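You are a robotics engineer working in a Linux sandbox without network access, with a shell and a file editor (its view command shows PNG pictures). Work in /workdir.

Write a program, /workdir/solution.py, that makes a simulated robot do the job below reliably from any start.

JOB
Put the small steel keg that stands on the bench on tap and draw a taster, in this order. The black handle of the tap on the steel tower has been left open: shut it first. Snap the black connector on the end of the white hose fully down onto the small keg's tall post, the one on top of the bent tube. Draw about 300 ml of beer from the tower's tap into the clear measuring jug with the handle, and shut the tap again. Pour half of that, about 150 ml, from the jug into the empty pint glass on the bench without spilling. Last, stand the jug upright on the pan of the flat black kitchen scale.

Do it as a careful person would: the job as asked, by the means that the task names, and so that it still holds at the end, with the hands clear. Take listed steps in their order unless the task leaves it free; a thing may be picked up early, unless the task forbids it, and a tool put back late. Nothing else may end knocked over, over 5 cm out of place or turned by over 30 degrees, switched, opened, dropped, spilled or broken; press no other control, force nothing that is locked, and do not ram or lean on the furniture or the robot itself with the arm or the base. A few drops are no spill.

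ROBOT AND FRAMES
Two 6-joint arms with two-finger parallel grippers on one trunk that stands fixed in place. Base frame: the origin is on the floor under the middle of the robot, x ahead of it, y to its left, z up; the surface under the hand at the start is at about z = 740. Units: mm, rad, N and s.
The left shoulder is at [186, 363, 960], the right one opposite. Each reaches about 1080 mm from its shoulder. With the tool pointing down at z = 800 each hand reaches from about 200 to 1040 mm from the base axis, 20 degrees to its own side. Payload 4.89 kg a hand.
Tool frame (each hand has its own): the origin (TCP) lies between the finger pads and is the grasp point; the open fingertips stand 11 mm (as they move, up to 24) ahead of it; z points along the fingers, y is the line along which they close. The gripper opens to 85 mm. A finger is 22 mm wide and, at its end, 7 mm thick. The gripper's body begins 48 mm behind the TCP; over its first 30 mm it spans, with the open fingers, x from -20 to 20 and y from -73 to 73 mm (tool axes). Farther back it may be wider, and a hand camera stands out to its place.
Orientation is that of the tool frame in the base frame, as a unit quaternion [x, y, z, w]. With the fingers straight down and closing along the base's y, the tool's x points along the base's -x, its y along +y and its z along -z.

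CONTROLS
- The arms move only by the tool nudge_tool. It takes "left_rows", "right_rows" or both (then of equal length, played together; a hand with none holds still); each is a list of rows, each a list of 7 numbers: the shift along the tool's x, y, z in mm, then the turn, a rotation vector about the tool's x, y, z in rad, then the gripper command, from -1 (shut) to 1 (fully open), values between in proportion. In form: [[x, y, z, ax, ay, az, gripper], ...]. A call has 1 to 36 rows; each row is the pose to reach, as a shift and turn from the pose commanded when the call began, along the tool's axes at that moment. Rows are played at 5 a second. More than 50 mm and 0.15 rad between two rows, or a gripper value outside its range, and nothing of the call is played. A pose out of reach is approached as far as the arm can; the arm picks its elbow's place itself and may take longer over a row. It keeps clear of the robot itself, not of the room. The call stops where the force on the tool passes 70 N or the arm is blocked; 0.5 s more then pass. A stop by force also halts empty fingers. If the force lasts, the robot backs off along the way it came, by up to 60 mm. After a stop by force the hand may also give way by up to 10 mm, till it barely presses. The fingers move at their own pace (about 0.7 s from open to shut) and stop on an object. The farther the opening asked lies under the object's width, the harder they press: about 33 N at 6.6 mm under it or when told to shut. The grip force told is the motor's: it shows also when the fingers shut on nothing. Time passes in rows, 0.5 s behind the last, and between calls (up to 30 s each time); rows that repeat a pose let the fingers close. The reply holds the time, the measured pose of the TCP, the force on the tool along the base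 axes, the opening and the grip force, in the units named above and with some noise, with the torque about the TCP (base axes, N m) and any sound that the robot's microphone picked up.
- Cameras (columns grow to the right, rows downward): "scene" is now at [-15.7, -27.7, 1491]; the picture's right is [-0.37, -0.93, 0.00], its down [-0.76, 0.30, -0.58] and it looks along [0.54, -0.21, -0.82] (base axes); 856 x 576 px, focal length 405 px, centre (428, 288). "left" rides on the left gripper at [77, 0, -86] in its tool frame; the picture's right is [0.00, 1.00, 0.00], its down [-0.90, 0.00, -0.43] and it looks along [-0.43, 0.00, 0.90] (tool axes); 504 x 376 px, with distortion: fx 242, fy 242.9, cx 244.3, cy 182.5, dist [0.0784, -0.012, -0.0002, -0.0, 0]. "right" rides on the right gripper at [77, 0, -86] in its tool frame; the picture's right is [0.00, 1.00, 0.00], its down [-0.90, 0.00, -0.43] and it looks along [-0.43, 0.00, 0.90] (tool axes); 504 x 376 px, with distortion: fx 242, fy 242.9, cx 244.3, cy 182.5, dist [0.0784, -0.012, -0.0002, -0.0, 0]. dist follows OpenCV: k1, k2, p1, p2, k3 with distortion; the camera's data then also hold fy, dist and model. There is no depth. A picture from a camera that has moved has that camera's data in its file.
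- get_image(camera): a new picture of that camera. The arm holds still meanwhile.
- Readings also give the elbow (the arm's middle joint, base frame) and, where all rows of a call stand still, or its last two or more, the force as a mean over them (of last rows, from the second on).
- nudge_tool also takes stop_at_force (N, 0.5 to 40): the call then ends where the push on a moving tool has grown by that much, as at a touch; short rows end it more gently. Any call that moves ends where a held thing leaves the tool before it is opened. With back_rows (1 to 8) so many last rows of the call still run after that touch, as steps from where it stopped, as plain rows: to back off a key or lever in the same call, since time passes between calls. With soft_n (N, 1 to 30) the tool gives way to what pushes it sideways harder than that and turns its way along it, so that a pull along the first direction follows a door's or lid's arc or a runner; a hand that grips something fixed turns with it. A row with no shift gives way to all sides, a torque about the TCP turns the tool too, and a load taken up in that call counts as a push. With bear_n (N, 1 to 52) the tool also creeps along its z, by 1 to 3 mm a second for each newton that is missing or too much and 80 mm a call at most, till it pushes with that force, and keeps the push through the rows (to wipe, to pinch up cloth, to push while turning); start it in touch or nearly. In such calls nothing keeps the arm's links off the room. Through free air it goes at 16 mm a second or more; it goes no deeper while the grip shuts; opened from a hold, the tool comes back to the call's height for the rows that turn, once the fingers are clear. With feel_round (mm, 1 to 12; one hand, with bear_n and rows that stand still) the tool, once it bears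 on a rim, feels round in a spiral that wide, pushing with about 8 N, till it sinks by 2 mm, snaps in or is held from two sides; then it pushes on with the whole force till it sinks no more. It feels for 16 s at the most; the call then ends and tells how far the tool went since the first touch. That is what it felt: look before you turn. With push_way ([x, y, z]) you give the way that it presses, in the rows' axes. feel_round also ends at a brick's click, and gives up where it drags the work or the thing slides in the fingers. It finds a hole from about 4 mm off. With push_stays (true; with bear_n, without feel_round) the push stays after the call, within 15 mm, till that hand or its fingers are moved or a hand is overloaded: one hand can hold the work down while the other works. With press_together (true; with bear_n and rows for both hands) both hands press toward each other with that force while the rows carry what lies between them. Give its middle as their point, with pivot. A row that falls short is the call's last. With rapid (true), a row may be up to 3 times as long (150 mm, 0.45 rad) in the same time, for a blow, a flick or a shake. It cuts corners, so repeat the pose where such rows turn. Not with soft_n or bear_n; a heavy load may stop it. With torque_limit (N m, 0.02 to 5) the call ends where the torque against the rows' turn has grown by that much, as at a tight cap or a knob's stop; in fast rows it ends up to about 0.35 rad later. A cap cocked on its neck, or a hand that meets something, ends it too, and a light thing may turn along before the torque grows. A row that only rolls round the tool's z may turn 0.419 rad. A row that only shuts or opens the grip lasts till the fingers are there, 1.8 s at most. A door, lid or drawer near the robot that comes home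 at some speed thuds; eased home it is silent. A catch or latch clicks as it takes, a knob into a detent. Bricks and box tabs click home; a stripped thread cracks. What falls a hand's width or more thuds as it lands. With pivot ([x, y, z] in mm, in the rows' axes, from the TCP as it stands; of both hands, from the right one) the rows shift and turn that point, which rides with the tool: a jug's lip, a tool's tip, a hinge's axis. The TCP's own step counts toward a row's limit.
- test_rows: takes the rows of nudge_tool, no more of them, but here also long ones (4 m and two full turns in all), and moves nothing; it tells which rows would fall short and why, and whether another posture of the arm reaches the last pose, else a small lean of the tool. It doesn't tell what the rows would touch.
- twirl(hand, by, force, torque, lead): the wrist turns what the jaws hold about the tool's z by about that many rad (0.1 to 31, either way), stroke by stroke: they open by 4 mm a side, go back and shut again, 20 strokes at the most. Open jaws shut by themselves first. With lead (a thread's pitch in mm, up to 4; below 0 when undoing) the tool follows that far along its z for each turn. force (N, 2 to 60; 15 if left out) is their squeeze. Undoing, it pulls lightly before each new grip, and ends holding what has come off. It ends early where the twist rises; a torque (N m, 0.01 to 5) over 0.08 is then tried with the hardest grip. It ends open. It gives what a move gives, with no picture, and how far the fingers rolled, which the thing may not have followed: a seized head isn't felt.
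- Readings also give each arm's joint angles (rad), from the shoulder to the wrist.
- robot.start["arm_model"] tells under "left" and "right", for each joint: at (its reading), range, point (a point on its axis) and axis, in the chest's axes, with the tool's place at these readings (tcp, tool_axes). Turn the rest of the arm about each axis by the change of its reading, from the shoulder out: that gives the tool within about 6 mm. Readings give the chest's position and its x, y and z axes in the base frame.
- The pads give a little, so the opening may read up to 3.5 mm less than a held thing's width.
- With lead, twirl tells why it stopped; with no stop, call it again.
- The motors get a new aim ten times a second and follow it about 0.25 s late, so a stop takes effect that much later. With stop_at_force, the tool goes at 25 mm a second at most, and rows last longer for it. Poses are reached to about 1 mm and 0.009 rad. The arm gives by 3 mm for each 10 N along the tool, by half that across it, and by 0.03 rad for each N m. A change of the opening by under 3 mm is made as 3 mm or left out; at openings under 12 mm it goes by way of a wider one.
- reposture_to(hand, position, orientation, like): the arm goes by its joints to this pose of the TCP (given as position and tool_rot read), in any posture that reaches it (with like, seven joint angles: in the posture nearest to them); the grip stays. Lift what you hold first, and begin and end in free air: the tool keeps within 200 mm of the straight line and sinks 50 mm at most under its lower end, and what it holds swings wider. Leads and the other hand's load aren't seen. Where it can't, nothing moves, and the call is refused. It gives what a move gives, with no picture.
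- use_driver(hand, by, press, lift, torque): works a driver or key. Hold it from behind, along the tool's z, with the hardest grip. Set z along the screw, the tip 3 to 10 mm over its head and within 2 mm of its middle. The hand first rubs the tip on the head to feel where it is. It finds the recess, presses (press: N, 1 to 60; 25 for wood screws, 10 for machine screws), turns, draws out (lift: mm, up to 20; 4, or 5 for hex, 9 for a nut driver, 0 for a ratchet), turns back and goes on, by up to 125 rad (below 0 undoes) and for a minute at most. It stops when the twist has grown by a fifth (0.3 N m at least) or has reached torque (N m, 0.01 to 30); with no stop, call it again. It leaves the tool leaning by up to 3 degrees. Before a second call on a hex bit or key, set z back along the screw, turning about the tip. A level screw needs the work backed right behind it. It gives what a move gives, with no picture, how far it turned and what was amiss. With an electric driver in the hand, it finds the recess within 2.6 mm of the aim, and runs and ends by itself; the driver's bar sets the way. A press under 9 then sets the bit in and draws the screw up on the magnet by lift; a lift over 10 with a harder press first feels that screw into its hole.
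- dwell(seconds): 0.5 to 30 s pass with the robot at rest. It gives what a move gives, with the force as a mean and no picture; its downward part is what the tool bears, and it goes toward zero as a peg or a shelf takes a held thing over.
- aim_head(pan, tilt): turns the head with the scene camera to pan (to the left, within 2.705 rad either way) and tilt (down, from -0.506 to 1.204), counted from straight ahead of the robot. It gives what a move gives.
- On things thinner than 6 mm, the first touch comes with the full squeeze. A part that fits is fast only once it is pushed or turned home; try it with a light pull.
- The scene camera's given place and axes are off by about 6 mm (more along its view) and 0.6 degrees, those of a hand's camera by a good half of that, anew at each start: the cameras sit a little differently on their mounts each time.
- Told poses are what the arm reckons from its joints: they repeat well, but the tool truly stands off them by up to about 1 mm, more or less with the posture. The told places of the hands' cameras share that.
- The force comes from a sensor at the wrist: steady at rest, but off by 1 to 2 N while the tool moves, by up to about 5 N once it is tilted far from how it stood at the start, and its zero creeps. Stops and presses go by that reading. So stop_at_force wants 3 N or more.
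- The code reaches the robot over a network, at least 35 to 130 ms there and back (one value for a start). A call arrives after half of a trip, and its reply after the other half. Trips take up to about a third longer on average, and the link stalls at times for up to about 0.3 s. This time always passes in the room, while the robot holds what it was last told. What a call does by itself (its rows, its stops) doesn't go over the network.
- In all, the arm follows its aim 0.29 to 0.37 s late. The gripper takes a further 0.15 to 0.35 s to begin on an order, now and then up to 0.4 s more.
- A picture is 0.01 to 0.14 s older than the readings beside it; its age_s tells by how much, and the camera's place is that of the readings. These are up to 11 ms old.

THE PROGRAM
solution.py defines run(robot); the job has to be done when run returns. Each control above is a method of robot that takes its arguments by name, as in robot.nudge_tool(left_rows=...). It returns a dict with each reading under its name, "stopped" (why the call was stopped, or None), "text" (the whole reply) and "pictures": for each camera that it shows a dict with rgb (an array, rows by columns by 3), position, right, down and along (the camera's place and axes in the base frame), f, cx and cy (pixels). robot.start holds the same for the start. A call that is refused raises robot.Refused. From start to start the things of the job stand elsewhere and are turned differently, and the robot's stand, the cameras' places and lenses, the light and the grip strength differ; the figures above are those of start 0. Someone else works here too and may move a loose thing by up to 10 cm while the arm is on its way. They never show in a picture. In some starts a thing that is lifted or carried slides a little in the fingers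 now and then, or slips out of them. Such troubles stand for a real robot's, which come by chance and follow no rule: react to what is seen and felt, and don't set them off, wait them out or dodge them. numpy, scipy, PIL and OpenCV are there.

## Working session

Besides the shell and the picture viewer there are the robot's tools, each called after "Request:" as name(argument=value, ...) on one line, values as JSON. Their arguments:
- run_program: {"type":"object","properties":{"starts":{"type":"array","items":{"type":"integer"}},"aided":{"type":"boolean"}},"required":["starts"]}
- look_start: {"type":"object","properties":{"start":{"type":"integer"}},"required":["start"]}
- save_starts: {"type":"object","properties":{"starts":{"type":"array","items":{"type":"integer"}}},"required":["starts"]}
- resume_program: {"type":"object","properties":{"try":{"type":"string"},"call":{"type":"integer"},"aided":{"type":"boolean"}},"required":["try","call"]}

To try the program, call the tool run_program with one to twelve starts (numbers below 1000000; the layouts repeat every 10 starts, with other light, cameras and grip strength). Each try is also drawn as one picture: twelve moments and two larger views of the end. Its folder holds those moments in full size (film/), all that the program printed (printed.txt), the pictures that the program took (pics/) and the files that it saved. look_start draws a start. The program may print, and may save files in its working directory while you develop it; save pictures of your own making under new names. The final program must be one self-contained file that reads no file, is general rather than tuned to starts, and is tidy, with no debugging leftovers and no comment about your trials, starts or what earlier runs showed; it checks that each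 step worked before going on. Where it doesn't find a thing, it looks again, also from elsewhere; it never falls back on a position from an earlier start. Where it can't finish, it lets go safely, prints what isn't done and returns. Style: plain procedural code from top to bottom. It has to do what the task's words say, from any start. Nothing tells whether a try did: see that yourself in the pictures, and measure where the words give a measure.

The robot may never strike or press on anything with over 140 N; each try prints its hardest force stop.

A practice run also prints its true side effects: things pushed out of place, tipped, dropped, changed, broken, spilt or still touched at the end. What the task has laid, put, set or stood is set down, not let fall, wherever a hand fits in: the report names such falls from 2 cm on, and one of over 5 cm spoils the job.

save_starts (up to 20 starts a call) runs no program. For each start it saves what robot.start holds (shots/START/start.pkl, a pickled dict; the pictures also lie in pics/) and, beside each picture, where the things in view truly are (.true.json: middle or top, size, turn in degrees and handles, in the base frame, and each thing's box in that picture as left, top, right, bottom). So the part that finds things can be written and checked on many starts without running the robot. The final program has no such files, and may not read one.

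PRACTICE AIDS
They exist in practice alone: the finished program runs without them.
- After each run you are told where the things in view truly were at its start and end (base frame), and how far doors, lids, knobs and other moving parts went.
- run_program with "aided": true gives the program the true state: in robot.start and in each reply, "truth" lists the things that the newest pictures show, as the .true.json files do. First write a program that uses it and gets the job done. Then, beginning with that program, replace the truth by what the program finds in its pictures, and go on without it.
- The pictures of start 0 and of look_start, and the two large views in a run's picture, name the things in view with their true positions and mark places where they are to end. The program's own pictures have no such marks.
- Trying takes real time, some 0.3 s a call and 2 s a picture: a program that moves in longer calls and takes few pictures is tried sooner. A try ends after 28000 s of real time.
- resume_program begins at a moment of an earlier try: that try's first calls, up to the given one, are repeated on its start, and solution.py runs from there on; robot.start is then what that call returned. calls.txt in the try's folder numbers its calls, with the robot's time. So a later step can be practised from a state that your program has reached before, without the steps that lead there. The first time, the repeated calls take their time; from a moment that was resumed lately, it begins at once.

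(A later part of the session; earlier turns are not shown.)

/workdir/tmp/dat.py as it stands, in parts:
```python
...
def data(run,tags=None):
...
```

```bash
cd /workdir/src; cat b_match.py b_models.py b_look.py
```

```text
# ---------------------------------------------------------------- matching outlines to pictures

def project(view, points):
    offset = points - view['position']
    depth = np.maximum(offset @ view['along'], 1)
    x, y = offset @ view['right'] / depth, offset @ view['down'] / depth
    k1, k2, p1, p2, k3 = view.get('dist', np.zeros(5))
    r2 = np.minimum(x * x + y * y, 3)
    gain = 1 + r2 * (k1 + r2 * (k2 + r2 * k3))
    x, y = x * gain + 2 * p1 * x * y + p2 * (r2 + 2 * x * x), y * gain + p1 * (r2 + 2 * y * y) + 2 * p2 * x * y
    return np.stack([view['cx'] + view['f'] * x, view['cy'] + view.get('fy', view['f']) * y], axis=-1)


def sample(image, pixels):
    flat = np.clip(pixels, -9, 9999).astype(np.float32).reshape(len(pixels), -1, 2)
    values = cv2.remap(image, flat, None, cv2.INTER_LINEAR, borderMode=cv2.BORDER_REPLICATE)
    return values.reshape(pixels.shape[:-1] + image.shape[2:])


def layer(view, kind, reach):
    """The picture as brightness, colour or warmth (wood is warm, steel is not), blurred to suit the reach."""
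    if (kind, reach) not in view:
        rgb = cv2.GaussianBlur(view['rgb'].astype(np.float32), (0, 0), 0.5 * reach)
        grey = rgb.mean(axis=2)
        warmth = (rgb[..., 0] - rgb[..., 2]) / (grey + 20)
        rgb, grey = rgb / np.percentile(grey, 75), grey / np.percentile(grey, 75)
        view[kind, reach] = {'steel': 1.5 * warmth, 'any': np.dstack([grey, 1.5 * warmth, 3 * (rgb[..., 1] - grey)])}.get(
            kind, grey).astype(np.float32)
    return view[kind, reach]


def seen_as(view, strokes):
    """Where the strokes lie in the picture, and the way across each of them, out of the body."""
    ends = project(view, strokes)
    run = ends[..., 1, :] - ends[..., 0, :]
    return ends.mean(axis=-2), run[..., ::-1] * [-1, 1] / (np.linalg.norm(run, axis=-1, keepdims=True) + 1e-6)


def evidence(view, middle, across, kind, reach):
    """How well (up to 1) the picture shows a thin dark line there, or the edge of a dark, a steel or any body."""
    image = layer(view, kind, reach)
    if kind == 'line':
        sides = np.minimum(sample(image, middle + 2 * reach * across), sample(image, middle - 2 * reach * across))
        contrast = 2 * (sides - sample(image, middle)) / (sides + 0.15)
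    else:
        contrast = sample(image, middle + reach * across) - sample(image, middle - reach * across)
        if kind == 'any':
            contrast = np.linalg.norm(contrast, axis=-1)
    inside = np.all((middle > 1) & (middle < np.array(image.shape[1::-1]) - 2), axis=-1)
    return inside * contrast / (np.abs(contrast) + 0.15)


def score(views, model, figures, reach):
    return np.mean([np.hstack([evidence(view, *seen_as(view, strokes), kind, reach)
                               for kind, strokes in model(figures, view['position'])]).mean(axis=1)
                    for view in views], axis=0)


def refine(views, model, figures, steps, reach):
    """Draws each stroke to the best edge near it by robust least squares. A step is the doubt about a figure."""
    guess = figures
    for span in (2 * reach, 1.5 * reach, 2.5, 2, 1.5, 1.5):
        shifts, trials = np.linspace(-span, span, 21), figures + np.vstack([0 * steps, np.diag(steps / 10)])
        slopes, misses, trust = [], [], []
        for view in views:
            for kind, strokes in model(trials, view['position']):
                middle, across = seen_as(view, strokes)
                strength = evidence(view, middle[0] + shifts[:, None, None] * across[0], across[0], kind, max(1, span / 3))
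                peak = np.maximum(strength - 0.9 * strength.max(axis=0), 0) + 1e-9
                misses.append(shifts @ peak / peak.sum(axis=0))
                trust.append(np.maximum(strength.max(axis=0), 0) ** 2 * (strength.argmax(axis=0) % 20 > 0))
                slopes.append(10 * ((middle[1:] - middle[0]) * across[0]).sum(axis=-1).T)
        slopes, misses, trust, change = np.vstack(slopes), np.hstack(misses), np.hstack(trust), 0 * steps
        for _ in range(4):
            weighed = slopes.T * trust / (1 + (3 * (misses - slopes @ change) / span) ** 2)
            change = np.linalg.solve(weighed @ slopes + 0.05 * np.eye(len(steps)),
                                     weighed @ misses + 0.05 * (guess - figures) / (steps + 1e-9))
        figures = figures + change * steps
    return figures


def match(views, model, guess, spans, steps, reach=2.0, rivals=5):
    """The figures of the model, within the spans round the guess, that fit the views best, and how well they fit."""
    steps = np.array(steps, float)
    counts = np.round(np.array(spans) / (steps + 1e-9))
    cells = np.stack(np.meshgrid(*[np.arange(-n, n + 1) for n in counts]), axis=-1).reshape(-1, len(steps))
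    scores = np.hstack([score(views, model, guess + some * steps, reach)
                        for some in np.array_split(cells, len(cells) // 2000 + 1)])
    fits = []
    while len(fits) < rivals and scores.max() > -1:
        cell = cells[scores.argmax()]
        scores[np.abs(cells - cell).max(axis=1) <= 2] = -1
        fits.append(refine(views, model, guess + cell * steps, steps, reach))
    scores = score(views, model, np.array(fits), 1.0)
    return fits[scores.argmax()], scores.max()


def strokes_along(corners, length):
    """The line through the corners (rows of coordinates), cut into strokes of about this length."""
    corners = np.array(corners, float)
    points = np.vstack([np.linspace(a, b, max(1, round(np.linalg.norm(b - a) / length)), endpoint=False)
                        for a, b in zip(corners, corners[1:])] + [corners[-1]])
    return np.stack([points[:-1], points[1:]], axis=1)


def arc(radius, height, start=0, end=360, count=32):
    angles = np.radians(np.linspace(start, end, count + 1))
    return strokes_along(np.column_stack([radius * np.cos(angles), radius * np.sin(angles), 0 * angles + height]), 1e9)


def placed(strokes, origin, axes):
    """The strokes of a body's own frame at each of many places and axes."""
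    return origin[:, None, None] + (strokes.reshape(-1, 3) @ np.swapaxes(axes, -1, -2)).reshape(-1, len(strokes), 2, 3)


def turned(rotations):
    return Rotation.from_rotvec(rotations).as_matrix()


def facing(origin, axis, eye):
    """Axes for bodies of revolution: z along the axis, and -y toward the eye, so that x is the side of the outline."""
    axis = np.broadcast_to(axis, origin.shape)
    side = np.cross(axis, eye - origin)
    side /= np.linalg.norm(side, axis=-1, keepdims=True)
    return np.stack([side, np.cross(axis, side), axis], axis=-1)


def flanks(profile, length):
    """Both sides of the outline of a body of revolution, from its profile of (radius, height) going up."""
    right = strokes_along([(radius, 0, height) for radius, height in profile], length)
    return np.vstack([right, right[:, ::-1] * [-1, 1, 1]])


# ---------------------------------------------------------------- the outlines of the things

def fingers_model(figures, eye):
    """The tips of the open fingers in the tool's frame. Figures: their shift."""
    one = strokes_along([(9.6, 50.7, 0), (9.6, 50.7, 10), (9.6, 42.5, 10), (-9.6, 42.5, 10), (-9.6, 42.5, -4)], 2)
    return [('dark', np.vstack([one, one[:, ::-1] * [1, -1, 1]]) + figures[:, None, None])]


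def upright(figures):
    """Place and axes from figures that begin with x, y, z and a heading."""
    return figures[:, :3], turned(np.outer(figures[:, 3], Z))


def box(ahead, length, width, height):
    return strokes_along([(ahead + x * length / 2, y * width / 2, height)
                          for x, y in ((1, 1), (-1, 1), (-1, -1), (1, -1), (1, 1))], 20)


def keg_model(figures, eye):
    """Figures: the middle of its foot."""
    axes = facing(figures, Z, eye)
    outline = np.vstack([arc(KEG_RADIUS, KEG_HEIGHT - 5, 0, 180, 14), arc(KEG_RADIUS, 5, 180, 360, 14),
                         flanks([(KEG_RADIUS - 3, 20), (KEG_RADIUS - 3, KEG_HEIGHT - 20)], 25)])
    return [('steel', placed(outline, figures, axes)),
            ('dark', placed(arc(KEG_RADIUS - 15, KEG_HEIGHT - 8, 0, 360, 20), figures, axes))]


def tap_model(figures, eye):
    """Handle, tower and drip tray. Figures: the handle's pivot, the heading away from the spout, the opening."""
    pivot, axes = upright(figures)
    lever = (axes @ turned(np.outer(figures[:, 4], -Y)))[..., 2]
    tower = pivot + 74 * axes[..., 0]
    return [('dark', placed(flanks([(6.3, 20), (10.8, 94)], 5), pivot, facing(pivot, lever, eye))),
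            ('dark', placed(arc(10.8, 96, 20, 160, 5), pivot, facing(pivot, lever, eye))),
            ('any', placed(np.vstack([flanks([(38, -200), (38, 20)], 25), arc(39, 29, 0, 360, 12)]),
                           tower, facing(tower, Z, eye))),
            ('dark', placed(box(-54, 136, 168, TRAY_HEIGHT - TAP_HEIGHT), pivot, axes))]


def scale_model(figures, eye):
    """Figures: the middle of its top and its heading, away from the display."""
    return [('dark', placed(box(0, 215, 165, 0), *upright(figures))),
            ('dark', placed(box(-78, 26, 56, 0)[:, ::-1], *upright(figures)))]


def ring_model(radius):
    """A thin dark rim. Figures: its middle."""
    return lambda figures, eye: [('line', arc(radius, 0, count=36) + figures[:, None, None])]


def jug_rim(start, end, count):
    rim = arc(1, 0, start, end, count)
    from_lip = np.abs(np.arctan2(rim[..., 1:2], -rim[..., :1]))
    return rim * (JUG_RADIUS + (JUG_LIP - JUG_RADIUS) * np.exp(-(from_lip / 0.3) ** 2)) + JUG_HEIGHT * Z


def jug_model(figures, eye):
    """Figures: the middle of its foot and the heading of its handle."""
    return [('line', placed(np.vstack([jug_rim(-140, 140, 40), jug_rim(140, 220, 24)]), *upright(figures)))]


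# ---------------------------------------------------------------- looking

def picture(robot, camera):
    return note(robot.get_image(camera=camera))['pictures'][camera]


def overview(robot, pan=-0.1):
    note(robot.aim_head(pan=pan, tilt=0.95))
    note(robot.dwell(seconds=0.5))
    return picture(robot, 'scene')


def look_at(robot, hand, target, distance, azimuths, elevation):
    """A picture of the target from the first of these directions where the hand has room, or None."""
    for azimuth in azimuths:
        sight = np.cos(elevation) * heading(azimuth) - np.sin(elevation) * Z
        for roll in (0, 0.8, -0.8, 1.6, -1.6, np.pi):
            axes = frame(sight, -heading(azimuth) - Z) @ turn(Z, roll) @ turn(Y, CLEAR_VIEW)
            place = target - distance * sight - axes @ CAMERA_AT
            if clearance(hand, inverse(hand, place, axes), loads.get(hand)) > 30 and travel(robot, hand, place, axes):
                return picture(robot, hand)
    return None
```

```bash
cd /workdir/src; cat d_steps.py
```

```text
# ---------------------------------------------------------------- what is known to be in the way

def mark_tap():
    pivot, axes = found['tap']
    def column(ahead, aside, radius, bottom, top):
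        return (*(pivot + axes @ [ahead, aside, 0])[:2], radius, pivot[2] + bottom, pivot[2] + top)

    obstacles['tap'] = [column(75, 0, 42, -300, 30), column(15, 0, 22, -45, 15), column(0, 0, 14, 0, 104)]
    obstacles['open handle'] = [column(-25, 0, 30, 20, 100)]
    obstacles['spout'] = [column(-SPOUT_AHEAD + 8, 0, 16, -80, -10)]
    obstacles['gas supply'] = [column(45, 270, 75, -300, 260), column(0, 215, 45, -300, 110), column(-50, 185, 40, -300, -60)]


def mark_jug(foot, angle):
    found['jug'] = foot, angle
    obstacles['jug'] = [(*foot[:2], JUG_RADIUS + 8, 0, foot[2] + JUG_HEIGHT),
                        (*(foot + 85 * heading(angle))[:2], 20, 0, foot[2] + JUG_HEIGHT - 12)]


def mark_glass(rim):
    found['glass'] = rim
    obstacles['glass'] = [(*rim[:2], GLASS_RADIUS + 2, 0, rim[2])]


def force(hand):
    return np.array(readings[hand + '_contact_force'], float)


# ---------------------------------------------------------------- the tap

def tap_pose(angle):
    pivot, axes = found['tap']
    lever = axes @ turn(-Y, angle)
    return pivot + TAP_GRIP * lever[:, 2], lever @ frame([np.cos(1.0), 0, -np.sin(1.0)], -Z)


def tap_swing(start, end):
    return [tap_pose(angle) for angle in np.linspace(start, end, 7)[1:]]


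def take_tap(robot, angle):
    """Grips the handle, and corrects the tap's place by the sideways force that the grip brings."""
    place, axes = tap_pose(angle)
    grips['left'] = 0.3
    require(travel(robot, 'left', place - 75 * axes[:, 2], axes), 'there is no way to the tap')
    trim(robot, 'left')
    require(glide(robot, 'left', place, stop_at_force=12), 'the hand met something before the tap handle')
    free = force('left')
    set_grip(robot, 'left', 0)
    require(12 < readings['left_width'] < 28, 'the fingers missed the tap handle')
    shift = np.clip((force('left') - free) @ axes[:, 1] / 6.7, -5, 5) * axes[:, 1]
    print('tap shift',shift,readings['left_width'])
    found['tap'] = found['tap'][0] + shift, found['tap'][1]
    return free


def leave_tap(robot):
    set_grip(robot, 'left', 55)
    place, axes = aims['left']
    glide(robot, 'left', place - 75 * axes[:, 2])


def shut_tap(robot, angle):
    for _ in range(3):
        free=take_tap(robot, angle)
        play(robot, 'left', tap_swing(angle, TAP_SHUT) + [tap_pose(TAP_SHUT)])
        print('shut force',force('left')-free)
        leave_tap(robot)
        angle = tap_angle(robot)
        if angle < 0.07:
            obstacles.pop('open handle', None)
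            return
    raise RuntimeError('the tap does not shut')


def run_tap(robot, seconds):
    take_tap(robot, 0)
    found['tap open'] = True
    play(robot, 'left', tap_swing(0, TAP_OPEN - 0.03))
    opened = readings['time_s']
    while seconds - (readings['time_s'] - opened) > 5.5:
        note(robot.dwell(seconds=min(4.0, seconds - (readings['time_s'] - opened) - 4.0)))
    wait = max(0, round((seconds - (readings['time_s'] - opened)) * 5))
    play(robot, 'left', [aims['left']] * wait + tap_swing(TAP_OPEN - 0.03, TAP_SHUT))
    print('flow time',readings['time_s']-opened)
    leave_tap(robot)
    angle = tap_angle(robot)
    if angle >= 0.07:
        shut_tap(robot, angle)
    found['tap open'] = False


TAP_SHUT = -0.045


# ---------------------------------------------------------------- the connector

def insert_axes():
    """Tool axes at the post: x along it, and z the way that leaves elbow and wrist farthest from stretched."""
    tip, axis = found['post']
    def ease(axes):
        q = inverse('right', tip + 60 * axis, axes)
        return -1 if q is None else min(q[2], 1.5 * q[4])

    return max((frame(np.cross(np.cross(axis, heading(a)), axis), axis) for a in np.radians(np.arange(100, 180, 5))),
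               key=ease)


def plug_pose(height, aside=(0, 0)):
    """The tool's pose that holds the connector's mouth this far above the post's tip."""
    (tip, axis), (mouth, up) = found['post'], found['plug']
    axes = insert_axes()
    target = tip + height * axis + axes[:, 1:] @ aside
    axes = axes @ frame(X, Y) @ frame(up, Y).T
    return target - axes @ mouth, axes


def take_plug(robot):
    """Picks the connector off the bench by its collar, with the camera toward its top."""
    grips['right'] = 0.1
    mouth, up = find_plug(robot)
    for _ in range(3):
        place, axes = mouth + PLUG_GRIP * up + 14 * Z, frame(-Z, up)
        require(travel(robot, 'right', place + 55 * Z, axes), 'there is no way to the connector')
        trim(robot, 'right')
        before = mouth
        mouth, up = check_plug(robot, mouth, up)
        if np.linalg.norm(mouth - before) < 10:
            break
    place, axes = mouth + PLUG_GRIP * up + 14 * Z, frame(-Z, up)
    glide(robot, 'right', place + 25 * Z, axes)
    glide(robot, 'right', place + 2 * Z, step=8, stop_at_force=10)
    glide(robot, 'right', place - 10 * Z, step=1, stop_at_force=4)
    show('right','touch')
    glide(robot, 'right', pose('right')[0] + 3 * Z, axes)
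    set_grip(robot, 'right', 0)
    show('right','grip')
    found['plug'] = axes.T @ (mouth - pose('right')[0]) * [1, 0, 1], X
    return holds_plug()


def holds_plug():
    return 17 < readings['right_width'] < 30


def bring_plug(robot):
    """Stands the connector up while it is still low over the bench, then lifts it over the post."""
    loads['right'] = np.array([[15.0, 0, 12, 25], [-5, 0, 12, 16]])
    place, axes = aims['right']
    above, upright = plug_pose(45)
    away = unit((place - found['keg']) * [1, 1, 0])
    low = found['keg'] + max(240, (place - found['keg']) @ away) * away + 170 * Z
    return (glide(robot, 'right', place + 35 * Z) and travel(robot, 'right', low, upright)
            and travel(robot, 'right', above, upright) and holds_plug())


def seat_plug(robot):
    """Feels for the post with the connector's mouth and pushes it home. True once the snap is heard."""
    axis = found['post'][1]
    for aside in ((0, 0), (0, 0), (0, 3.5), (0, -3.5), (3, 0), (-3, 0), (0, 6), (0, -6)):
        found['plug'] = plug_in_hand(robot)
        glide(robot, 'right', *plug_pose(25, aside))
        glide(robot, 'right', *plug_pose(4, aside), step=8)
        trim(robot, 'right')
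        way = (aims['right'][1].T @ -axis).tolist()
        play(robot, 'right', [aims['right']] * 10, bear_n=10, feel_round=3, push_way=way)
        show('right','feel'); print('depth',(plug_pose(0)[0] - pose('right')[0]) @ axis)
        for push in (24, 30):
            if 'snap' not in readings['text'] and (plug_pose(0)[0] - pose('right')[0]) @ axis > 4 and holds_plug():
                play(robot, 'right', [aims['right']] * 20, bear_n=push, push_way=way)
                show('right','push'); print('depth',(plug_pose(0)[0] - pose('right')[0]) @ axis)
        if 'snap' in readings['text']:
            return True
        glide(robot, 'right', aims['right'][0] + 45 * axis, step=8)
        if not holds_plug():
            return False
    return False


def connect_keg(robot):
    find_post(robot)
    for _ in range(5):
        require(park(robot, 'right'), 'the right arm cannot get out of the way')
        if take_plug(robot) and bring_plug(robot) and seat_plug(robot):
            break
        show('right','LOST')
        loads.pop('right', None)
        glide(robot, 'right', aims['right'][0] + 60 * Z)
    else:
        raise RuntimeError('the connector is not on the post')
    loads.pop('right', None)
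    set_grip(robot, 'right', 55)
    place, axes = aims['right']
    glide(robot, 'right', place - 70 * axes[:, 2])
    require(plug_seated(robot), 'the connector does not sit on the post')
    tip, axis = found['post']
    obstacles['keg'][2:] = [(*(tip + 20 * axis)[:2], 25, 0, tip[2] + 45), (*(tip - 80 * axes[:, 1])[:2], 55, 0, tip[2] + 30)]
    park(robot, 'right')


# ---------------------------------------------------------------- the jug

def fresh_hold(side):
    """The tool's pose in the jug's frame: one finger inside the rim, the other outside the handle."""
    return JUG_GRIP, frame(-Z, side * Y)


def hold_pose(foot, axes, hold):
    return foot + axes @ hold[0], axes @ hold[1]


def jug_load(hold):
    return np.column_stack([(JUG_BALLS[:, :3] - hold[0]) @ hold[1], JUG_BALLS[:, 3]])


def room_for(hand, jug_poses, hold, ignore=()):
    """The least gap while the hand holds the jug at these poses in turn."""
    path = [inverse(hand, *hold_pose(foot, axes, hold)) for foot, axes in jug_poses]
    if any(q is None for q in path) or (len(path) > 1 and np.abs(np.diff(path, axis=0)).max() > 0.5):
        return -np.inf
    return min(clearance(hand, q, jug_load(hold), ('jug', *ignore)) for q in path)


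def standing(foot, angle):
    return foot, frame(Z, heading(angle))


def room_to_grip(hand, foot, angle, side):
    place, axes = hold_pose(*standing(foot, angle), fresh_hold(side))
    return min(clearance(hand, inverse(hand, place + shift, axes), None, ['jug'])
               for shift in (0 * Z, 80 * Z + 25 * heading(angle)))


def take_jug(robot, hand, onward=lambda hold: 40):
    """Grips the jug from the side with most room, here and onward, and lifts it. False if it is not held well."""
    grips[hand] = 0.75
    find_jug(robot, hand)
    for _ in range(3):
        foot, angle = found['jug']
        here = {side: room_to_grip(hand, foot, angle, side) for side in (1, -1)}
        print('here %.0f %.0f'%tuple(here.values()),'onward %.0f %.0f'%tuple([onward(fresh_hold(side)) for side in (1,-1)]))
        found['side'] = max(here, key=lambda side: min(2 * here[side], onward(fresh_hold(side))) + 0.01 * here[side])
        place, axes = hold_pose(*standing(foot, angle), fresh_hold(found['side']))
        require(travel(robot, hand, place + 80 * Z + 25 * heading(angle), axes), 'there is no way to the jug')
        trim(robot, hand)
        check_jug(robot, hand)
        if np.linalg.norm(found['jug'][0] - foot) < 15:
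            break
    place, axes = hold_pose(*standing(*found['jug']), fresh_hold(found['side']))
    glide(robot, hand, place + 60 * Z, axes)
    if not glide(robot, hand, place, step=15, stop_at_force=8):
        show(hand,'BLOCKED')
        glide(robot, hand, place + 80 * Z)
        return False
    set_grip(robot, hand, 0)
    if not 42 < readings[hand + '_width'] < 56:
        show(hand,'MISSED')
        set_grip(robot, hand, 75)
        glide(robot, hand, place + 80 * Z)
        return False
    obstacles.pop('jug')
    found['hold'] = fresh_hold(found['side'])
    loads[hand] = jug_load(found['hold'])
    return carry(robot, hand, line(aims[hand], (place + 24 * Z, axes), 10))


def carry(robot, hand, poses):
    """Moves the jug in short legs with a look at it after each. False once it has slid too far or has gone."""
    if poses is None:
        return False
    for leg in np.array_split(np.arange(len(poses)), -(-len(poses) // 12)):
        went = play(robot, hand, [poses[k] for k in leg])
        hold = jug_in_hand(robot, hand)
        if not went: show(hand,'CARRYSTOP')
        if hold is None:
            return False
        found['hold'], loads[hand] = hold, jug_load(hold)
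        if not went or hold[0][2] - JUG_GRIP[2] > 12:
            return False
    return True


def lower_jug(robot, hand, foot, angle):
    """Sets the jug down from just above this place, by touch, and takes the hand off it."""
    place, axes = hold_pose(*standing(foot, angle), found['hold'])
    if glide(robot, hand, place + 8 * Z, axes, step=5, stop_at_force=7):
        glide(robot, hand, place - 12 * Z, step=2, stop_at_force=7)
    show(hand,'set')
    set_grip(robot, hand, 72)
    loads.pop(hand)
    glide(robot, hand, aims[hand][0] + 60 * Z)
    mark_jug(foot, angle)


def free_spots(hand, near, taker):
    """Places and headings on bare bench where the hand can stand the jug and the taker can grip it, nearest first."""
    spots = np.array([[x, y, BENCH] for x in range(200, 900, 25) for y in range(-700, 700, 25)])
    spots = spots[bare_bench(spots)]
    now = aims[hand][1] @ found['hold'][1].T @ X
    for foot in spots[np.argsort(np.linalg.norm(spots - near, axis=1))]:
        for swing in (0, 0.5, -0.5, 1, -1, 1.6, -1.6, 2.3, -2.3):
            angle = np.arctan2(now[1], now[0]) + swing
            if (room_for(hand, [standing(foot + 50 * Z, angle)], found['hold']) > 35
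                    and max(room_to_grip(taker, foot, angle, side) for side in (1, -1)) > 35):
                yield foot, angle
                break


def rest_jug(robot, hand, near=None, taker=None):
    """Frees the hand: stands the jug on the nearest free place or, if it has gone, opens and draws back."""
    if hand not in loads:
        return
    for foot, angle in free_spots(hand, aims[hand][0] if near is None else near, taker or hand):
        if readings[hand + '_width'] < 35:
            break
        if travel(robot, hand, *hold_pose(*standing(foot + 40 * Z, angle), found['hold']), step=35):
            found['hold'] = jug_in_hand(robot, hand) or found['hold']
            lower_jug(robot, hand, foot, angle)
            print('rested',foot,round(np.degrees(angle)))
            return
    show(hand,'GONE')
    loads.pop(hand)
    glide(robot, hand, aims[hand][0] + 80 * Z)
    park(robot, hand); keep('overview',overview(robot)); jug_truth()


def under_tap(angle, out):
    """The jug's foot with the spout over its far half, or drawn out from there by its handle."""
    pivot, axes = found['tap']
    return (pivot - SPOUT_AHEAD * axes[:, 0]) * [1, 1, 0] + (22 + out) * heading(angle) + (BENCH + TRAY_HEIGHT) * Z


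def jug_to_tray(robot):
    for _ in range(8):
        if take_jug(robot, 'left'):
            angle = max(np.radians(np.arange(100, 230, 10)), key=lambda a: min(
                room_for('left', [standing(under_tap(a, out) + 60 * Z, a) for out in (0, 50, 100)], found['hold'], ['spout', 'tap']),
                max(room_for('left', [standing(under_tap(a, 0) + 60 * Z, a)], fresh_hold(found['side']), ['spout', 'tap']), 0),
                room_for('left', [standing(under_tap(a, 100) + 60 * Z, a)], found['hold'])))
            print('tray heading',np.degrees(angle))
            def at(out, rise):
                return hold_pose(*standing(under_tap(angle, out) + rise * Z, angle), found['hold'])

            if (carry(robot, 'left', route_to('left', *at(100, 45), 35))
                    and carry(robot, 'left', line(aims['left'], at(75, 22), 25) + line(at(75, 22), at(0, 22), 20))):
                lower_jug(robot, 'left', under_tap(angle, 0), angle)
                glide(robot, 'left', aims['left'][0] + 30 * Z + 30 * heading(angle))
                check_jug(robot, 'left')
                if np.linalg.norm((found['jug'][0] - under_tap(angle, 0))[:2]) < 14:
                    return
        rest_jug(robot, 'left')
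    raise RuntimeError('the jug does not stand under the tap')


def pour_pose(angle, tilt):
    """The jug's pose, its handle along angle, tilted by so many degrees with its lip at the glass."""
    axes = frame(Z, heading(angle)) @ turn(Y, -np.radians(tilt))
    back = np.interp(tilt, [0, 20, 40, 52, 62, 90], [-10, 10, 20, 14, 12, 10])
    rise = np.interp(tilt, [0, 20, 40, 52, 62, 90], [195, 130, 62, 36, 28, 24])
    return found['glass'] + back * heading(angle) + rise * Z - axes @ [-JUG_LIP, 0, JUG_HEIGHT], axes


def leave_tray(robot):
    foot, angle = found['jug']
    return foot[2] < BENCH + 5 or carry(robot, 'left', line(aims['left'], (aims['left'][0] + 95 * heading(angle), aims['left'][1]), 20))


def pour_heading(hold):
    """The room for the pour, and the heading of the jug's handle that gives it."""
    rooms = {angle: room_for('left', [pour_pose(angle, tilt) for tilt in range(0, 80, 7)], hold, ['glass'])
             for angle in np.radians(np.arange(0, 360, 10))}
    angle = max(rooms, key=lambda a: min(rooms[a], 50) + 3 * np.cos(a - found['jug'][1]))
    return rooms[angle], angle


def pour_half(robot):
    find_glass(robot)
    for _ in range(8):
        if take_jug(robot, 'left', lambda hold: pour_heading(hold)[0]) and leave_tray(robot):
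            room, angle = pour_heading(found['hold'])
            print('pour heading %.0f room %.0f'%(np.degrees(angle),room))
            if carry(robot, 'left', route_to('left', *hold_pose(*pour_pose(angle, 0), found['hold']), 35)):
                check_glass(robot)
                if carry(robot, 'left', [hold_pose(*pour_pose(angle, tilt), found['hold']) for tilt in range(0, 51, 5)]):
                    pour(robot, angle)
                    return
                play(robot, 'left', [hold_pose(*pour_pose(angle, tilt), found['hold']) for tilt in range(50, -1, -5)])
        rest_jug(robot, 'left')
    raise RuntimeError('nothing is poured')


def jug_to_scale(robot):
    rest_jug(robot, 'left', np.array([250, 100, BENCH]), 'right')
    park(robot, 'left')
    find_scale(robot)
    for _ in range(8):
        if take_jug(robot, 'right'):
            pan, now = found['pan'], found['jug'][1]
            angle = max(np.arange(24) * np.pi / 12, key=lambda a: 3 * np.cos(a - now) + min(
                40, room_for('right', [standing(pan + 50 * Z, a)], found['hold'])))
            if carry(robot, 'right', route_to('right', *hold_pose(*standing(pan + 45 * Z, angle), found['hold']), 35)):
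                lower_jug(robot, 'right', pan, angle)
                find_jug(robot, 'right')
                if np.linalg.norm((found['jug'][0] - pan)[:2]) < 20:
                    return
        rest_jug(robot, 'right')
    raise RuntimeError('the jug is not on the scale')
```

```bash
cd /workdir/src; cat c_stub.py e11.py x_dbg.py; cat ../tmp/vis.py ../tmp/dat.py
```

```text
import pickle
DATA=[]
def keep(tag,pic):
    if pic is None: print('NO VIEW',tag); return
    n=len(DATA); cv2.imwrite('d%03d.png'%n,pic['rgb'][...,::-1])
    DATA.append(dict(tag=tag,pic={k:v for k,v in pic.items() if k!='rgb'},truth=things(),r={k:v for k,v in readings.items() if k not in('pictures','truth','text','arm_model')},found=pickle.loads(pickle.dumps(found))))
    pickle.dump(DATA,open('data.pkl','wb'))
def off():
    if 'off' not in found: found['off']=np.array([*offset(None),0.])
    return found['off']
def offset(robot): return np.array(things()['small keg cap']['centre'][:2])-[508,-45]
def survey(robot):
    off(); keep('overview',overview(robot)); keep('parkL',picture(robot,'left')); keep('parkR',picture(robot,'right')); picture(robot,'scene')
    found['keg']=np.array([508,-45,BENCH])+off(); found['tap']=np.array([820,150,1023.])+off(),np.eye(3)
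    obstacles['keg']=[(*found['keg'][:2],122,0,1065),(*found['keg'][:2],70,0,1220)]
    mark_tap(); jug_truth(); glass_truth()
def jug_truth():
    t=things()['measuring jug']; a=np.radians(t['yaw']); mark_jug(np.array(t['centre'][:2]+[t['foot_top_z'][0]],float)-15.5*heading(a),a)
def glass_truth():
    mark_glass(np.array(things()['pint glass']['centre'][:2]+[890.]))
def find_tap(robot):
    for az in ([-0.6,-0.4],[0.25,0.1]): keep('tap',look_at(robot,'left',found['tap'][0]-20*X-10*Z,270,az,0.75))
    keep('tray',look_at(robot,'left',found['tap'][0]-50*X-250*Z,420,[-0.3,0],1.1))
    return tap_angle(robot)
def tap_angle(robot):
    keep('tapangle',look_at(robot,'left',found['tap'][0]+40*Z,250,[-0.6,-0.4],0.75)); return np.radians(things()['tap handle']['now'])
def find_post(robot):
    u=unit([-0.23,-0.17,0.96]); tip=np.array([483.7,-67.7,1180])+30.8*u+off(); found['post']=tip,u
    obstacles['keg'][1:]=[(*found['keg'][:2],60,0,1115),(*tip[:2],22,0,tip[2])]
    for az in ([1.0,1.2,0.8],[1.9,2.0,1.8]): keep('postfar',look_at(robot,'right',tip-30*Z,250,az,0.45))
    R=insert_axes()
    for d in ((0,-55,-80),(0,30,-80)):
        require(travel(robot,'right',tip+R@d,R),'view'); keep('post',picture(robot,'right'))
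    glide(robot,'right',tip+R@[10,0,-45]); keep('post',picture(robot,'right')); glide(robot,'right',tip+R@[0,0,-90])
def find_plug(robot):
    keep('plugscene',overview(robot))
    t=things().get('black beer disconnect') or dict(centre=np.array([373,-265,752])+off())
    keep('plug',look_at(robot,'right',np.array(t['centre'],float),240,[0,0.5,-0.5],1.5)); T=things()
    a=np.radians(T['black beer disconnect']['yaw']+90); c=np.array(T['black beer disconnect collar']['centre'],float); c[2]=752.5
    return c+10.5*heading(a),-heading(a)
def check_plug(robot,mouth,up):
    keep('plugnear',picture(robot,'right')); T=things()
    a=np.radians(T['black beer disconnect']['yaw']+90); c=np.array(T['black beer disconnect collar']['centre'],float); c[2]=752.5
    return c+10.5*heading(a),-heading(a)
def plug_in_hand(robot):
    keep('plughand',picture(robot,'right')); p,R=pose('right'); t=things().get('black beer disconnect collar')
    if t is None: return found['plug']
    c=R.T@(np.array(t['centre'])-p); print('plug in hand',c,readings['right_width']); c[1]=0
    return c-10.5*X,X
def plug_seated(robot):
    keep('seated',picture(robot,'right')); t=things().get('black beer disconnect collar'); print('seated',t and np.array(t['centre'])-off()); return True
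def find_jug(robot,hand):
    foot,a=found['jug']
    keep('jug',look_at(robot,hand,foot+JUG_HEIGHT*Z,260,[a+np.pi,a+2.4,a-2.4,0,1,-1],1.25 if foot[2]>750 else 1.45)); jug_truth()
def check_jug(robot,hand):
    keep('jugnear',picture(robot,hand)); jug_truth()
def jug_in_hand(robot,hand):
    keep('jughand',picture(robot,hand)); t=things().get('measuring jug'); p,R=pose(hand); side=found['side']
    if t is None or readings[hand+'_width']<35: return None
    G=frame(-Z,side*Y); c=G@R.T@(np.array(t['centre'])-p)+JUG_GRIP-[15.5,0,72.5]; print('[%.0f: %.0f %.0f %.0f t%d w%.1f]'%(readings['time_s'],*c,t['tilt'],readings[hand+'_width']),end=' ')
    J=turn(Y,-np.radians(2)); return J.T@(JUG_GRIP-[0,0,c[2]+72.5])+72.5*Z,J.T@G
def find_glass(robot):
    keep('glass',look_at(robot,'left',found['glass'],250,[0,0.7,-0.7,1.5,-1.5,3],1.45)); glass_truth()
def check_glass(robot):
    keep('glasshold',picture(robot,'left')); keep('glassscene',picture(robot,'scene'))
    if 'pint glass' in things(): glass_truth()
def find_scale(robot):
    keep('scale',look_at(robot,'right',np.array([358,-470,758.])+off(),380,[0,0.5,-0.5],1.45)); found['pan']=np.array(things()['kitchen scale pan']['top'],float)
def bare_bench(spots):
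    s=spots-off(); return (s[:,0]>265)&(s[:,0]<640)&(s[:,1]>-330)&(s[:,1]<530)&~((s[:,0]>440)&(s[:,1]>170))


def pour(robot,angle):
    def at(t): return hold_pose(*pour_pose(angle,t),found['hold'])
    def F(n):
        out=[readings['left_contact_force'][2]]
        for k in range(n): note(robot.dwell(seconds=0.5)); out.append(readings['left_mean force'][2])
        return np.array(out)
    keep('pourscene',picture(robot,'scene'))
    if found['pour']:
        play(robot,'left',[at(52),at(52)]); print('\n52',F(2))
        for t in range(54,found['pour']+1,2):
            play(robot,'left',[at(t)]); print(t,F(3))
        print(F(8))
        jug_in_hand(robot,'left')
        play(robot,'left',[at(t) for t in range(found['pour']-4,49,-4)])
    play(robot,'left',[at(t) for t in range(50,-1,-5)]); found['hold']=jug_in_hand(robot,'left')
def run(robot):
    boot(robot); off()
    x=int(things()['measuring jug']['centre'][0]); found['pour']={270:0,295:64,391:0,319:0,271:62,302:66,400:0,301:0}.get(x,64)
    try:
        require(park(robot,'left') and park(robot,'right'),'park'); survey(robot)
        shut_tap(robot,find_tap(robot)); park(robot,'left')
        connect_keg(robot); keep('overview',overview(robot))
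        jug_to_tray(robot)
        def level(): keep('level',look_at(robot,'left',found['jug'][0]+45*Z,330,[-0.7,-0.4,-1,0],0.75))
        level()
        if x!=301: run_tap(robot,7.0); level()
        pour_half(robot); jug_to_scale(robot); keep('display',look_at(robot,'right',found['pan']-90*X,300,[0,0.5,-0.5],1.5)); park(robot,'right'); keep('overview',overview(robot))
    except RuntimeError as e: print('FAILED',e); show('left'); show('right')
np.set_printoptions(precision=2,suppress=True,linewidth=150)
def boot(robot):
    note(robot.start)
    for h in SIDE: aims[h]=pose(h); grips[h]=1.0
def show(h,tag=''):
    r=readings; print(tag,r['time_s'],'p',r[h+'_position'],'F',r[h+'_contact_force'],'w',r[h+'_width'],(r['stopped'] or '')[11:60].replace('the force on the tool',''),[l for l in r['text'].split('\n') if l.startswith('heard') or 'reach' in l] or '')
def snap(robot,cam):
    note(robot.dwell(seconds=0.5)); return note(robot.get_image(camera=cam))['pictures'][cam]
def things():
    T=readings.get('truth',[]); T=T['things'] if isinstance(T,dict) else T
    return {t['name']:t for t in T}
def truth(robot,name='measuring jug',cam='scene'):
    note(robot.get_image(camera=cam)); t=things().get(name)
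    print('   T',t and {k:v for k,v in t.items() if k not in('box','size','name')}); return t
def known(off=np.zeros(2)):
    o={'keg':[(508,-45,120,0,1065),(508,-45,60,0,1110),(478,-72,25,0,1260),(415,-125,55,0,1240)],
       'tap':[(895,150,45,0,1060),(830,150,28,945,1130),(785,150,14,940,1010)],
       'back':[(890,y,100,0,1260) for y in (330,410,490,570)]}
    for k,v in o.items(): obstacles[k]=[(c[0]+off[0],c[1]+off[1],*c[2:]) for c in v]
import sys; sys.path.insert(0,'/workdir/tmp')
from dat import *
import time,os
_s=''.join(open('/workdir/src/'+f).read() for f in ('a_motion.py','b_match.py','b_models.py') if os.path.exists('/workdir/src/'+f))
exec(_s,globals())
np.set_printoptions(precision=2,suppress=True,linewidth=170)
def toolpose(e,h): return np.array(e['r'][h+'_position'],float),Rotation.from_quat(e['r'][h+'_tool_rot']).as_matrix()
def whichhand(e): return min(SIDE,key=lambda h:np.linalg.norm(toolpose(e,h)[0]-e['pic']['position']))
def intool(e,h=None):
    p,R=toolpose(e,h or whichhand(e)); v={k:x for k,x in e['pic'].items() if isinstance(k,str)}
    v['position']=R.T@(v['position']-p)
    for k in('right','down','along'): v[k]=R.T@v[k]
    return v
def draw(view,model,fig,zoom=4,pad=12,size=None,text=''):
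    parts=model(np.array([fig],float),view['position']); E=np.vstack([project(view,s[0]) for k,s in parts]); H,W=view['rgb'].shape[:2]
    lo=np.clip(E.reshape(-1,2).min(0)-pad,0,[W-9,H-9]).astype(int); hi=np.clip(E.reshape(-1,2).max(0)+pad,lo+8,[W,H]).astype(int)
    if size: zoom=size/max(hi-lo)
    im=cv2.resize(view['rgb'][lo[1]:hi[1],lo[0]:hi[0]],None,fx=zoom,fy=zoom,interpolation=cv2.INTER_CUBIC)
    for a,b in (E-lo+0.5)*zoom-0.5:
        m=(a+b)/2; r=b-a; r/=np.linalg.norm(r)+1e-9; n=r[::-1]*[-1,1]
        cv2.line(im,tuple(((m-2*r)*16).astype(int)),tuple(((m+2*r)*16).astype(int)),(0,255,0),1,cv2.LINE_AA,4)
        cv2.circle(im,tuple(((m+4*n)*16).astype(int)),8,(255,0,255),-1,cv2.LINE_AA,4)
    return lab(im,text)
def OFF(e): return e['found']['off']

def joint_fit(sets,model,shape,sdoubt,own,odoubt,rounds=4,reach=2):
    "alternate: shape figures (first) shared by all sets, own figures per set"
    own=[np.array(o,float) for o in own]; shape=np.array(shape,float); n=len(shape)
    for r in range(rounds):
        own=[refine(vs,lambda f,eye:model(np.hstack([np.tile(shape,(len(f),1)),f]),eye),o,np.array(odoubt,float),reach) for vs,o in zip(sets,own)]
        look={v['position'].tobytes():i for i,vs in enumerate(sets) for v in vs}; m=len(own[0])
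        def big(f,eye):
            i=look[eye.tobytes()]; return model(np.hstack([f[:,:n],f[:,n+i*m:n+i*m+m]]),eye)
        f=refine([v for vs in sets for v in vs],big,np.hstack([shape]+own),np.hstack([sdoubt]+[odoubt]*len(own)).astype(float),reach)
        shape=f[:n]; own=list(f[n:].reshape(-1,m))
    return shape,np.array(own)
def runs(D): return sorted({e['id'].split('.')[0] for e in D})
def of(D,run): return [e for e in D if e['id'].startswith(run+'.')]

_park={}
def mounted(e):
    "the picture in the tool frame, by the mount measured at rest"
    run=e['id'].split('.')[0]; h=whichhand(e)
    if (run,h) not in _park: _park[run,h]=intool(data(run.replace('s','_start'),['parkL' if h=='left' else 'parkR'])[0],h)
    v={k:x for k,x in e['pic'].items() if isinstance(k,str)}
    for k in('position','right','down','along'): v[k]=_park[run,h][k].copy()
    v['position']+=np.random.normal(0,1e-6,3)
    return v
_fix=pickle.load(open('/workdir/tmp/fix.pkl','rb')) if os.path.exists('/workdir/tmp/fix.pkl') else {}
def fixof(e):
    run=e['id'].split('.')[0]; h=whichhand(e)
    if (run,h) not in _fix:
        D=[x for x in data(run.replace('s','_start'),['parkL','parkR','tap','postfar','tray']) if whichhand(x)==h]
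        _fix[run,h]=match([mounted(x) for x in D],fingers_model,[0,0,0],[12,9,12],[1.5]*3)[0]; pickle.dump(_fix,open('/workdir/tmp/fix.pkl','wb'))
    return _fix[run,h]
def V(e):
    "corrected view in the base frame"
    v={k:x for k,x in e['pic'].items() if isinstance(k,str)}
    if 'dist' in v:
        m=mounted(e); o=fixof(e); v['position']=v['position']-sum(v[k]*(m[k]@o) for k in('right','down','along'))
    return v
def VT(e):
    v=mounted(e); v['position']=v['position']-fixof(e); return v
def side_on(v,o,axis,hr,w,step,g=5):
    F=facing(np.array([o],float),axis,v['position'])[0]
    im,A,B=plane(v,o,F[:,2],F[:,0],hr,(-w,w) if np.isscalar(w) else w,step); return grid(im,A,B,g) if g else im
import pickle,glob,sys
from cam import *
def data(run,tags=None):
    out=[]
    for d in sorted(glob.glob(f'/workdir/runs/{run}'+('' if 'start' in run else '*'))):
        try: D=pickle.load(open(d+'/data.pkl','rb'))
        except FileNotFoundError: continue
        for i,e in enumerate(D):
            if tags is None or e['tag'] in tags:
                e['pic']={k:(np.array(v) if isinstance(v,(list,tuple)) else v) for k,v in e['pic'].items()}
                e['pic']['rgb']=np.array(Image.open(f'{d}/d{i:03d}.png').convert('RGB')); e['id']=d.split('/')[-1].replace('_start','s')+'.%d'%i; out.append(e)
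    return out
def lab(im,t):
    im=np.ascontiguousarray(im).copy(); cv2.putText(im,t,(2,12),0,0.45,(255,255,0)); return im
if __name__=='__main__':
    D=data(sys.argv[1],sys.argv[2].split(',')); 
    if len(sys.argv)>5: D=eval('D[%s]'%sys.argv[5])
    sheet([lab(e['pic']['rgb'],e['id']+' '+e['tag']) for e in D],int(sys.argv[3]),'/workdir/tmp/v.png',float(sys.argv[4])); print(len(D))
```

```bash
cd /workdir/tmp; cat cam.py; ls -t | head -30; cat ../src/mock.py; ls ../runs | tail -15; ls ../shots | head -30
```

```text
import numpy as np, cv2, json, pickle
from PIL import Image
def load(path):
    p=json.load(open(path[:-4]+'.json'))
    p={k:(np.array(v) if isinstance(v,list) else v) for k,v in p.items()}
    p['rgb']=np.array(Image.open(path).convert('RGB'))
    return p
def project(p,P):
    d=np.asarray(P,float)-p['position']
    z=d@p['along']; z=np.where(z>1,z,1e-6)
    x=d@p['right']/z; y=d@p['down']/z
    if 'dist' in p:
        k1,k2,p1,p2,k3=p['dist']; r2=np.minimum(x*x+y*y,3.0); g=1+r2*(k1+r2*(k2+r2*k3))
        x,y=x*g+2*p1*x*y+p2*(r2+2*x*x), y*g+p1*(r2+2*y*y)+2*p2*x*y
    return np.stack([p['cx']+p['f']*x,p['cy']+p.get('fy',p['f'])*y],-1)
def ray(p,uv):
    uv=np.asarray(uv,float)
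    xd=(uv[...,0]-p['cx'])/p['f']; yd=(uv[...,1]-p['cy'])/p.get('fy',p['f'])
    x,y=xd,yd
    if 'dist' in p:
        k1,k2,p1,p2,k3=p['dist']
        for _ in range(10):
            r2=x*x+y*y; g=1+r2*(k1+r2*(k2+r2*k3))
            x,y=(xd-2*p1*x*y-p2*(r2+2*x*x))/g,(yd-p1*(r2+2*y*y)-2*p2*x*y)/g
    d=x[...,None]*p['right']+y[...,None]*p['down']+p['along']
    return d/np.linalg.norm(d,axis=-1,keepdims=True)
def onz(p,uv,z):
    d=ray(p,uv); return p['position']+d*((z-p['position'][2])/d[...,2])[...,None]
def plane(p,o,a,b,ra,rb,step):
    "rows go along a (from ra[0] to ra[1]), columns along b"
    A=np.arange(ra[0],ra[1],step*np.sign(ra[1]-ra[0])); B=np.arange(rb[0],rb[1],step*np.sign(rb[1]-rb[0]))
    P=np.array(o,float)+A[:,None,None]*np.array(a,float)+B[None,:,None]*np.array(b,float)
    uv=project(p,P).astype(np.float32)
    return cv2.remap(p['rgb'],uv[...,0],uv[...,1],cv2.INTER_CUBIC),A,B
def grid(im,A,B,g):
    im=im.copy()
    for v in np.arange(np.ceil(min(A)/g)*g,max(A),g):
        i=int(np.argmin(abs(A-v))); im[i,::3]=(0,255,255); cv2.putText(im,'%d'%v,(0,i),0,0.35,(255,0,0))
    for v in np.arange(np.ceil(min(B)/g)*g,max(B),g):
        i=int(np.argmin(abs(B-v))); im[::3,i]=(0,255,255); cv2.putText(im,'%d'%v,(i,10),0,0.35,(255,0,0))
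    return im
def tri(ps,uvs):
    M=np.zeros((3,3)); b=np.zeros(3)
    for p,uv in zip(ps,uvs):
        d=ray(p,np.array(uv,float)); Q=np.eye(3)-np.outer(d,d); M+=Q; b+=Q@p['position']
    return np.linalg.solve(M,b)
def sheet(ims,cols,path,scale=1):
    h=max(i.shape[0] for i in ims); w=max(i.shape[1] for i in ims)
    rows=-(-len(ims)//cols); S=np.zeros((rows*h,cols*w,3),np.uint8)
    for k,i in enumerate(ims):
        if i.ndim==2: i=np.dstack([i]*3)
        S[k//cols*h:k//cols*h+i.shape[0],k%cols*w:k%cols*w+i.shape[1]]=i
    if scale!=1: S=cv2.resize(S,None,fx=scale,fy=scale,interpolation=cv2.INTER_AREA if scale<1 else cv2.INTER_CUBIC)
    Image.fromarray(S).save(path)
v2.png
v.png
fix.pkl
f2.py
vis.py
f1.py
dat.py
e8.py
mot.py
v1.png
e7.py
e5.py
last.sh
e6.py
ov.py
e4.py
com.py
e3.py
m_left.npy
m_right.npy
e2.py
cal2.py
cal.py
sh.py
mk.sh
e1.py
kin.py
cam.py
m4.png
m3.png
import sys,pickle,json,time,io,contextlib
import numpy as np
def trial(k,seed=None,files='a_motion.py x_dbg.py b_look.py c_stub.py d_steps.py e11.py'):
    G={}; exec(compile(''.join(open(f).read() for f in files.split()),'sol','exec'),G); G['keep']=lambda tag,pic: pic is None and print('NOVIEW',tag)
    s=pickle.load(open(f'../shots/{k}/start.pkl','rb')); T={t['name']:t for t in json.load(open(f'../shots/{k}/pics/000_scene.true.json'))['things']}
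    Ro=G['Rotation']; H=G['heading']; Z=G['Z']; off=np.array(T['small keg cap']['centre'][:2]+[0])-[508,-45,0]
    a=np.radians(T['measuring jug']['yaw']); foot=np.array(T['measuring jug']['centre'][:2]+[740.])-15.5*H(a); gl=np.array(T['pint glass']['centre'],float)
    if seed is not None:
        rng=np.random.default_rng(seed)
        while True:
            f2=foot+rng.uniform(0,100)*H(rng.uniform(0,7)); g2=gl+rng.uniform(0,100)*H(rng.uniform(0,7)); a2=a+rng.uniform(-.5,.5)
            ok=lambda p,r: p[0]-off[0]>195+r and p[1]-off[1]<600-r and np.hypot(*(p-off-[508,-45,0])[:2])>120+r+15 and not(p[0]-off[0]>698-r and abs(p[1]-off[1]-150)<83+r) and p[0]-off[0]<740-r
            if ok(f2,55) and ok(f2+80*H(a2),20) and ok(g2,40) and np.hypot(*(f2-g2)[:2])>120 and np.hypot(*(f2+80*H(a2)-g2)[:2])>80: foot,gl,a=f2,g2,a2; break
    class R:
        class Refused(Exception): pass
        def __init__(m):
            m.P={h:(np.array(s[h+'_position']),Ro.from_quat(s[h+'_tool_rot']).as_matrix()) for h in('left','right')}; m.q={h:np.delete(s[h+'_joint angles'],2) for h in m.P}
            m.w={'left':85,'right':85}; m.t=0; m.jug=(foot,G['frame'](Z,H(a))); m.h=None; m.tap=32; m.n=0; m.start=m.rep(); m.gap=99; m.pics=0
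        def rep(m,text=''):
            f,J=m.jug; r=dict(stopped=None,text=text,time_s=m.t,pictures={c:{} for c in('left','right','scene')})
            for h in m.P: r.update({h+'_position':m.P[h][0],h+'_tool_rot':Ro.from_matrix(m.P[h][1]).as_quat(),h+'_joint angles':np.insert(m.q[h],2,0),h+'_width':m.w[h],h+'_contact_force':[0,0,0],h+'_moment':[0,0,0],h+'_mean force':[0,0,0]})
            z=740 if f[2]<745 else 758
            r['truth']=[T['small keg cap'],dict(name='kitchen scale pan',top=list(off+[358,-470,758])),dict(name='pint glass',centre=list(gl)),dict(name='tap handle',now=m.tap),dict(name='measuring jug',centre=list(f+J@[15.5,0,72.5]),yaw=np.degrees(np.arctan2(J[1,0],J[0,0])),tilt=0,foot_top_z=[z,0])]
            if m.w['right']>30: r['truth']+=[dict(name='black beer disconnect',centre=list(off+[373,-265,752]),yaw=-90),dict(name='black beer disconnect collar',centre=list(off+[391,-251,753]))]
            return r
        def nudge_tool(m,left_rows=None,right_rows=None,**kw):
            h='left' if left_rows else 'right'; rows=np.array(left_rows or right_rows); p0,R0=m.P[h]; assert len(rows)<=36
            d=np.diff(np.vstack([np.zeros(7),rows]),axis=0); assert np.linalg.norm(d[:,:3],axis=1).max()<50 and np.linalg.norm(d[:,3:6],axis=1).max()<0.15,d
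            for r in rows:
                m.P[h]=p,Rr=p0+R0@r[:3],R0@Ro.from_rotvec(r[3:6]).as_matrix(); q=G['inverse'](h,p,Rr)
                if q is None or np.abs(q-m.q[h]).max()>0.45: print('!!IK',h,p.round(),q,m.q[h])
                if q is not None:
                    m.q[h]=q
                    if 'glass' in G['obstacles']:
                        keepo=[n for n in G['obstacles'] if n!='glass']; old=G['BENCH']; G['BENCH']=0; c=G['clearance'](h,q,G['loads'].get(h),keepo); G['BENCH']=old
                        if c<m.gap: m.gap=c; m.where=(h,p.round(),Rr[:,2].round(1))
                if m.h==h:
                    m.jug=(p+Rr@m.rel[0],Rr@m.rel[1])
            g=rows[-1,6]; p,Rr=m.P[h]
            if g>-1:
                m.w[h]=(g+1)*42.5
                if m.h==h: m.h=None; z=758 if m.jug[0][2]>740 else 740; m.jug=(np.array([*m.jug[0][:2],z]),G['frame'](Z,m.jug[1][:,0]))
            elif m.w[h]>40 and m.h!=h:
                if np.linalg.norm(p-m.jug[0]-m.jug[1]@[79,0,113])<10: m.h=h; m.rel=(Rr.T@(m.jug[0]-p),Rr.T@m.jug[1]); m.w[h]=49
                elif h=='left': m.w[h]=19; m.tap=0
                else: m.w[h]=26
            m.t+=len(rows)*.2+.6; m.n+=1
            return m.rep('snap' if 'bear_n' in kw else '')
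        def dwell(m,seconds): m.t+=seconds+.1; return m.rep()
        def get_image(m,camera): m.pics+=1; return m.rep()
        def aim_head(m,**k): return m.rep()
    r=R(); G['show']=lambda *a: None; buf=io.StringIO(); t=time.time()
    with contextlib.redirect_stdout(buf):
        try: G['run'](r)
        except Exception as e:
            import traceback; print('CRASH',traceback.format_exc()[-700:])
    import re
    L=[re.sub(r'\[\d+:.*?\] ','',l) for l in buf.getvalue().split('\n')]
    print(k,seed,'t%.0f calls%d pics%d cpu%.0f gap%.0f'%(r.t,r.n,r.pics,time.time()-t,r.gap),r.where,' | '.join(l[:150] for l in L if l.strip() and not re.match(r'\s*(\d+ |tap sh|shut f|depth|flow|seated|plug in)',l)))
if __name__=='__main__':
    for k in eval(sys.argv[1]):
        for seed in eval(sys.argv[2]) if len(sys.argv)>2 else [None]: trial(k,seed)
018_start1
019_start0
019_start1
019_start5
019_start8
020_start3
020_start5
021_start10
021_start21
021_start32
021_start44
021_start56
021_start67
021_start78
021_start89
0
1
10
11
12
13
14
15
16
17
18
19
2
3
4
5
6
7
8
9
```

```bash
cd /workdir/tmp; python3 dat.py '02[01]' overview 2 0.9 '0:2'; python3 - <<'E'
from dat import *
D=data('02[01]',None)
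from collections import Counter
print(Counter(e['tag'] for e in D))
e=D[0]
for k,t in e['truth'].items(): print(k,{a:b for a,b in t.items() if a not in('name','box')})
E
```

```text
2
Counter({'jughand': 166, 'jug': 40, 'jugnear': 40, 'post': 30, 'tapangle': 29, 'overview': 28, 'tap': 20, 'postfar': 20, 'level': 17, 'parkL': 10, 'parkR': 10, 'tray': 10, 'plugscene': 10, 'plug': 10, 'plugnear': 10, 'plughand': 10, 'seated': 10, 'glass': 10, 'glasshold': 10, 'glassscene': 10, 'pourscene': 10, 'scale': 10, 'display': 8})
tap handle {'centre': [888.0, 100.0, 1074.0], 'handles': [[882.0, 100.0, 1084.0]], 'moves': 'turns', 'axis': [0.0, -1.0, 0.0], 'pivot': [920.0, 100.0, 1023.0], 'now': 32.0, 'shut_open': [0.0, 32.0]}
small keg beer post {'centre': [580.0, -120.0, 1194.0], 'moves': 'turns', 'axis': [-0.23, -0.17, 0.96], 'pivot': [584.0, -118.0, 1180.0], 'now': 0.0, 'shut_open': [0.0, 180.0]}
measuring jug {'centre': [363.0, 298.0, 812.0], 'size': [173.0, 120.0, 145.0], 'yaw': 36.0, 'tilt': 0, 'foot_top_z': [740.0, 885.0], 'handles': [[428.0, 345.0, 820.0]]}
pint glass {'centre': [709.0, 122.0, 815.0], 'size': [87.0, 84.0, 150.0], 'yaw': -29.0, 'tilt': 0, 'foot_top_z': [740.0, 890.0]}
kitchen scale pan {'top': [458.0, -520.0, 758.0], 'size': [146.0, 140.0], 'yaw': -90.0}
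```

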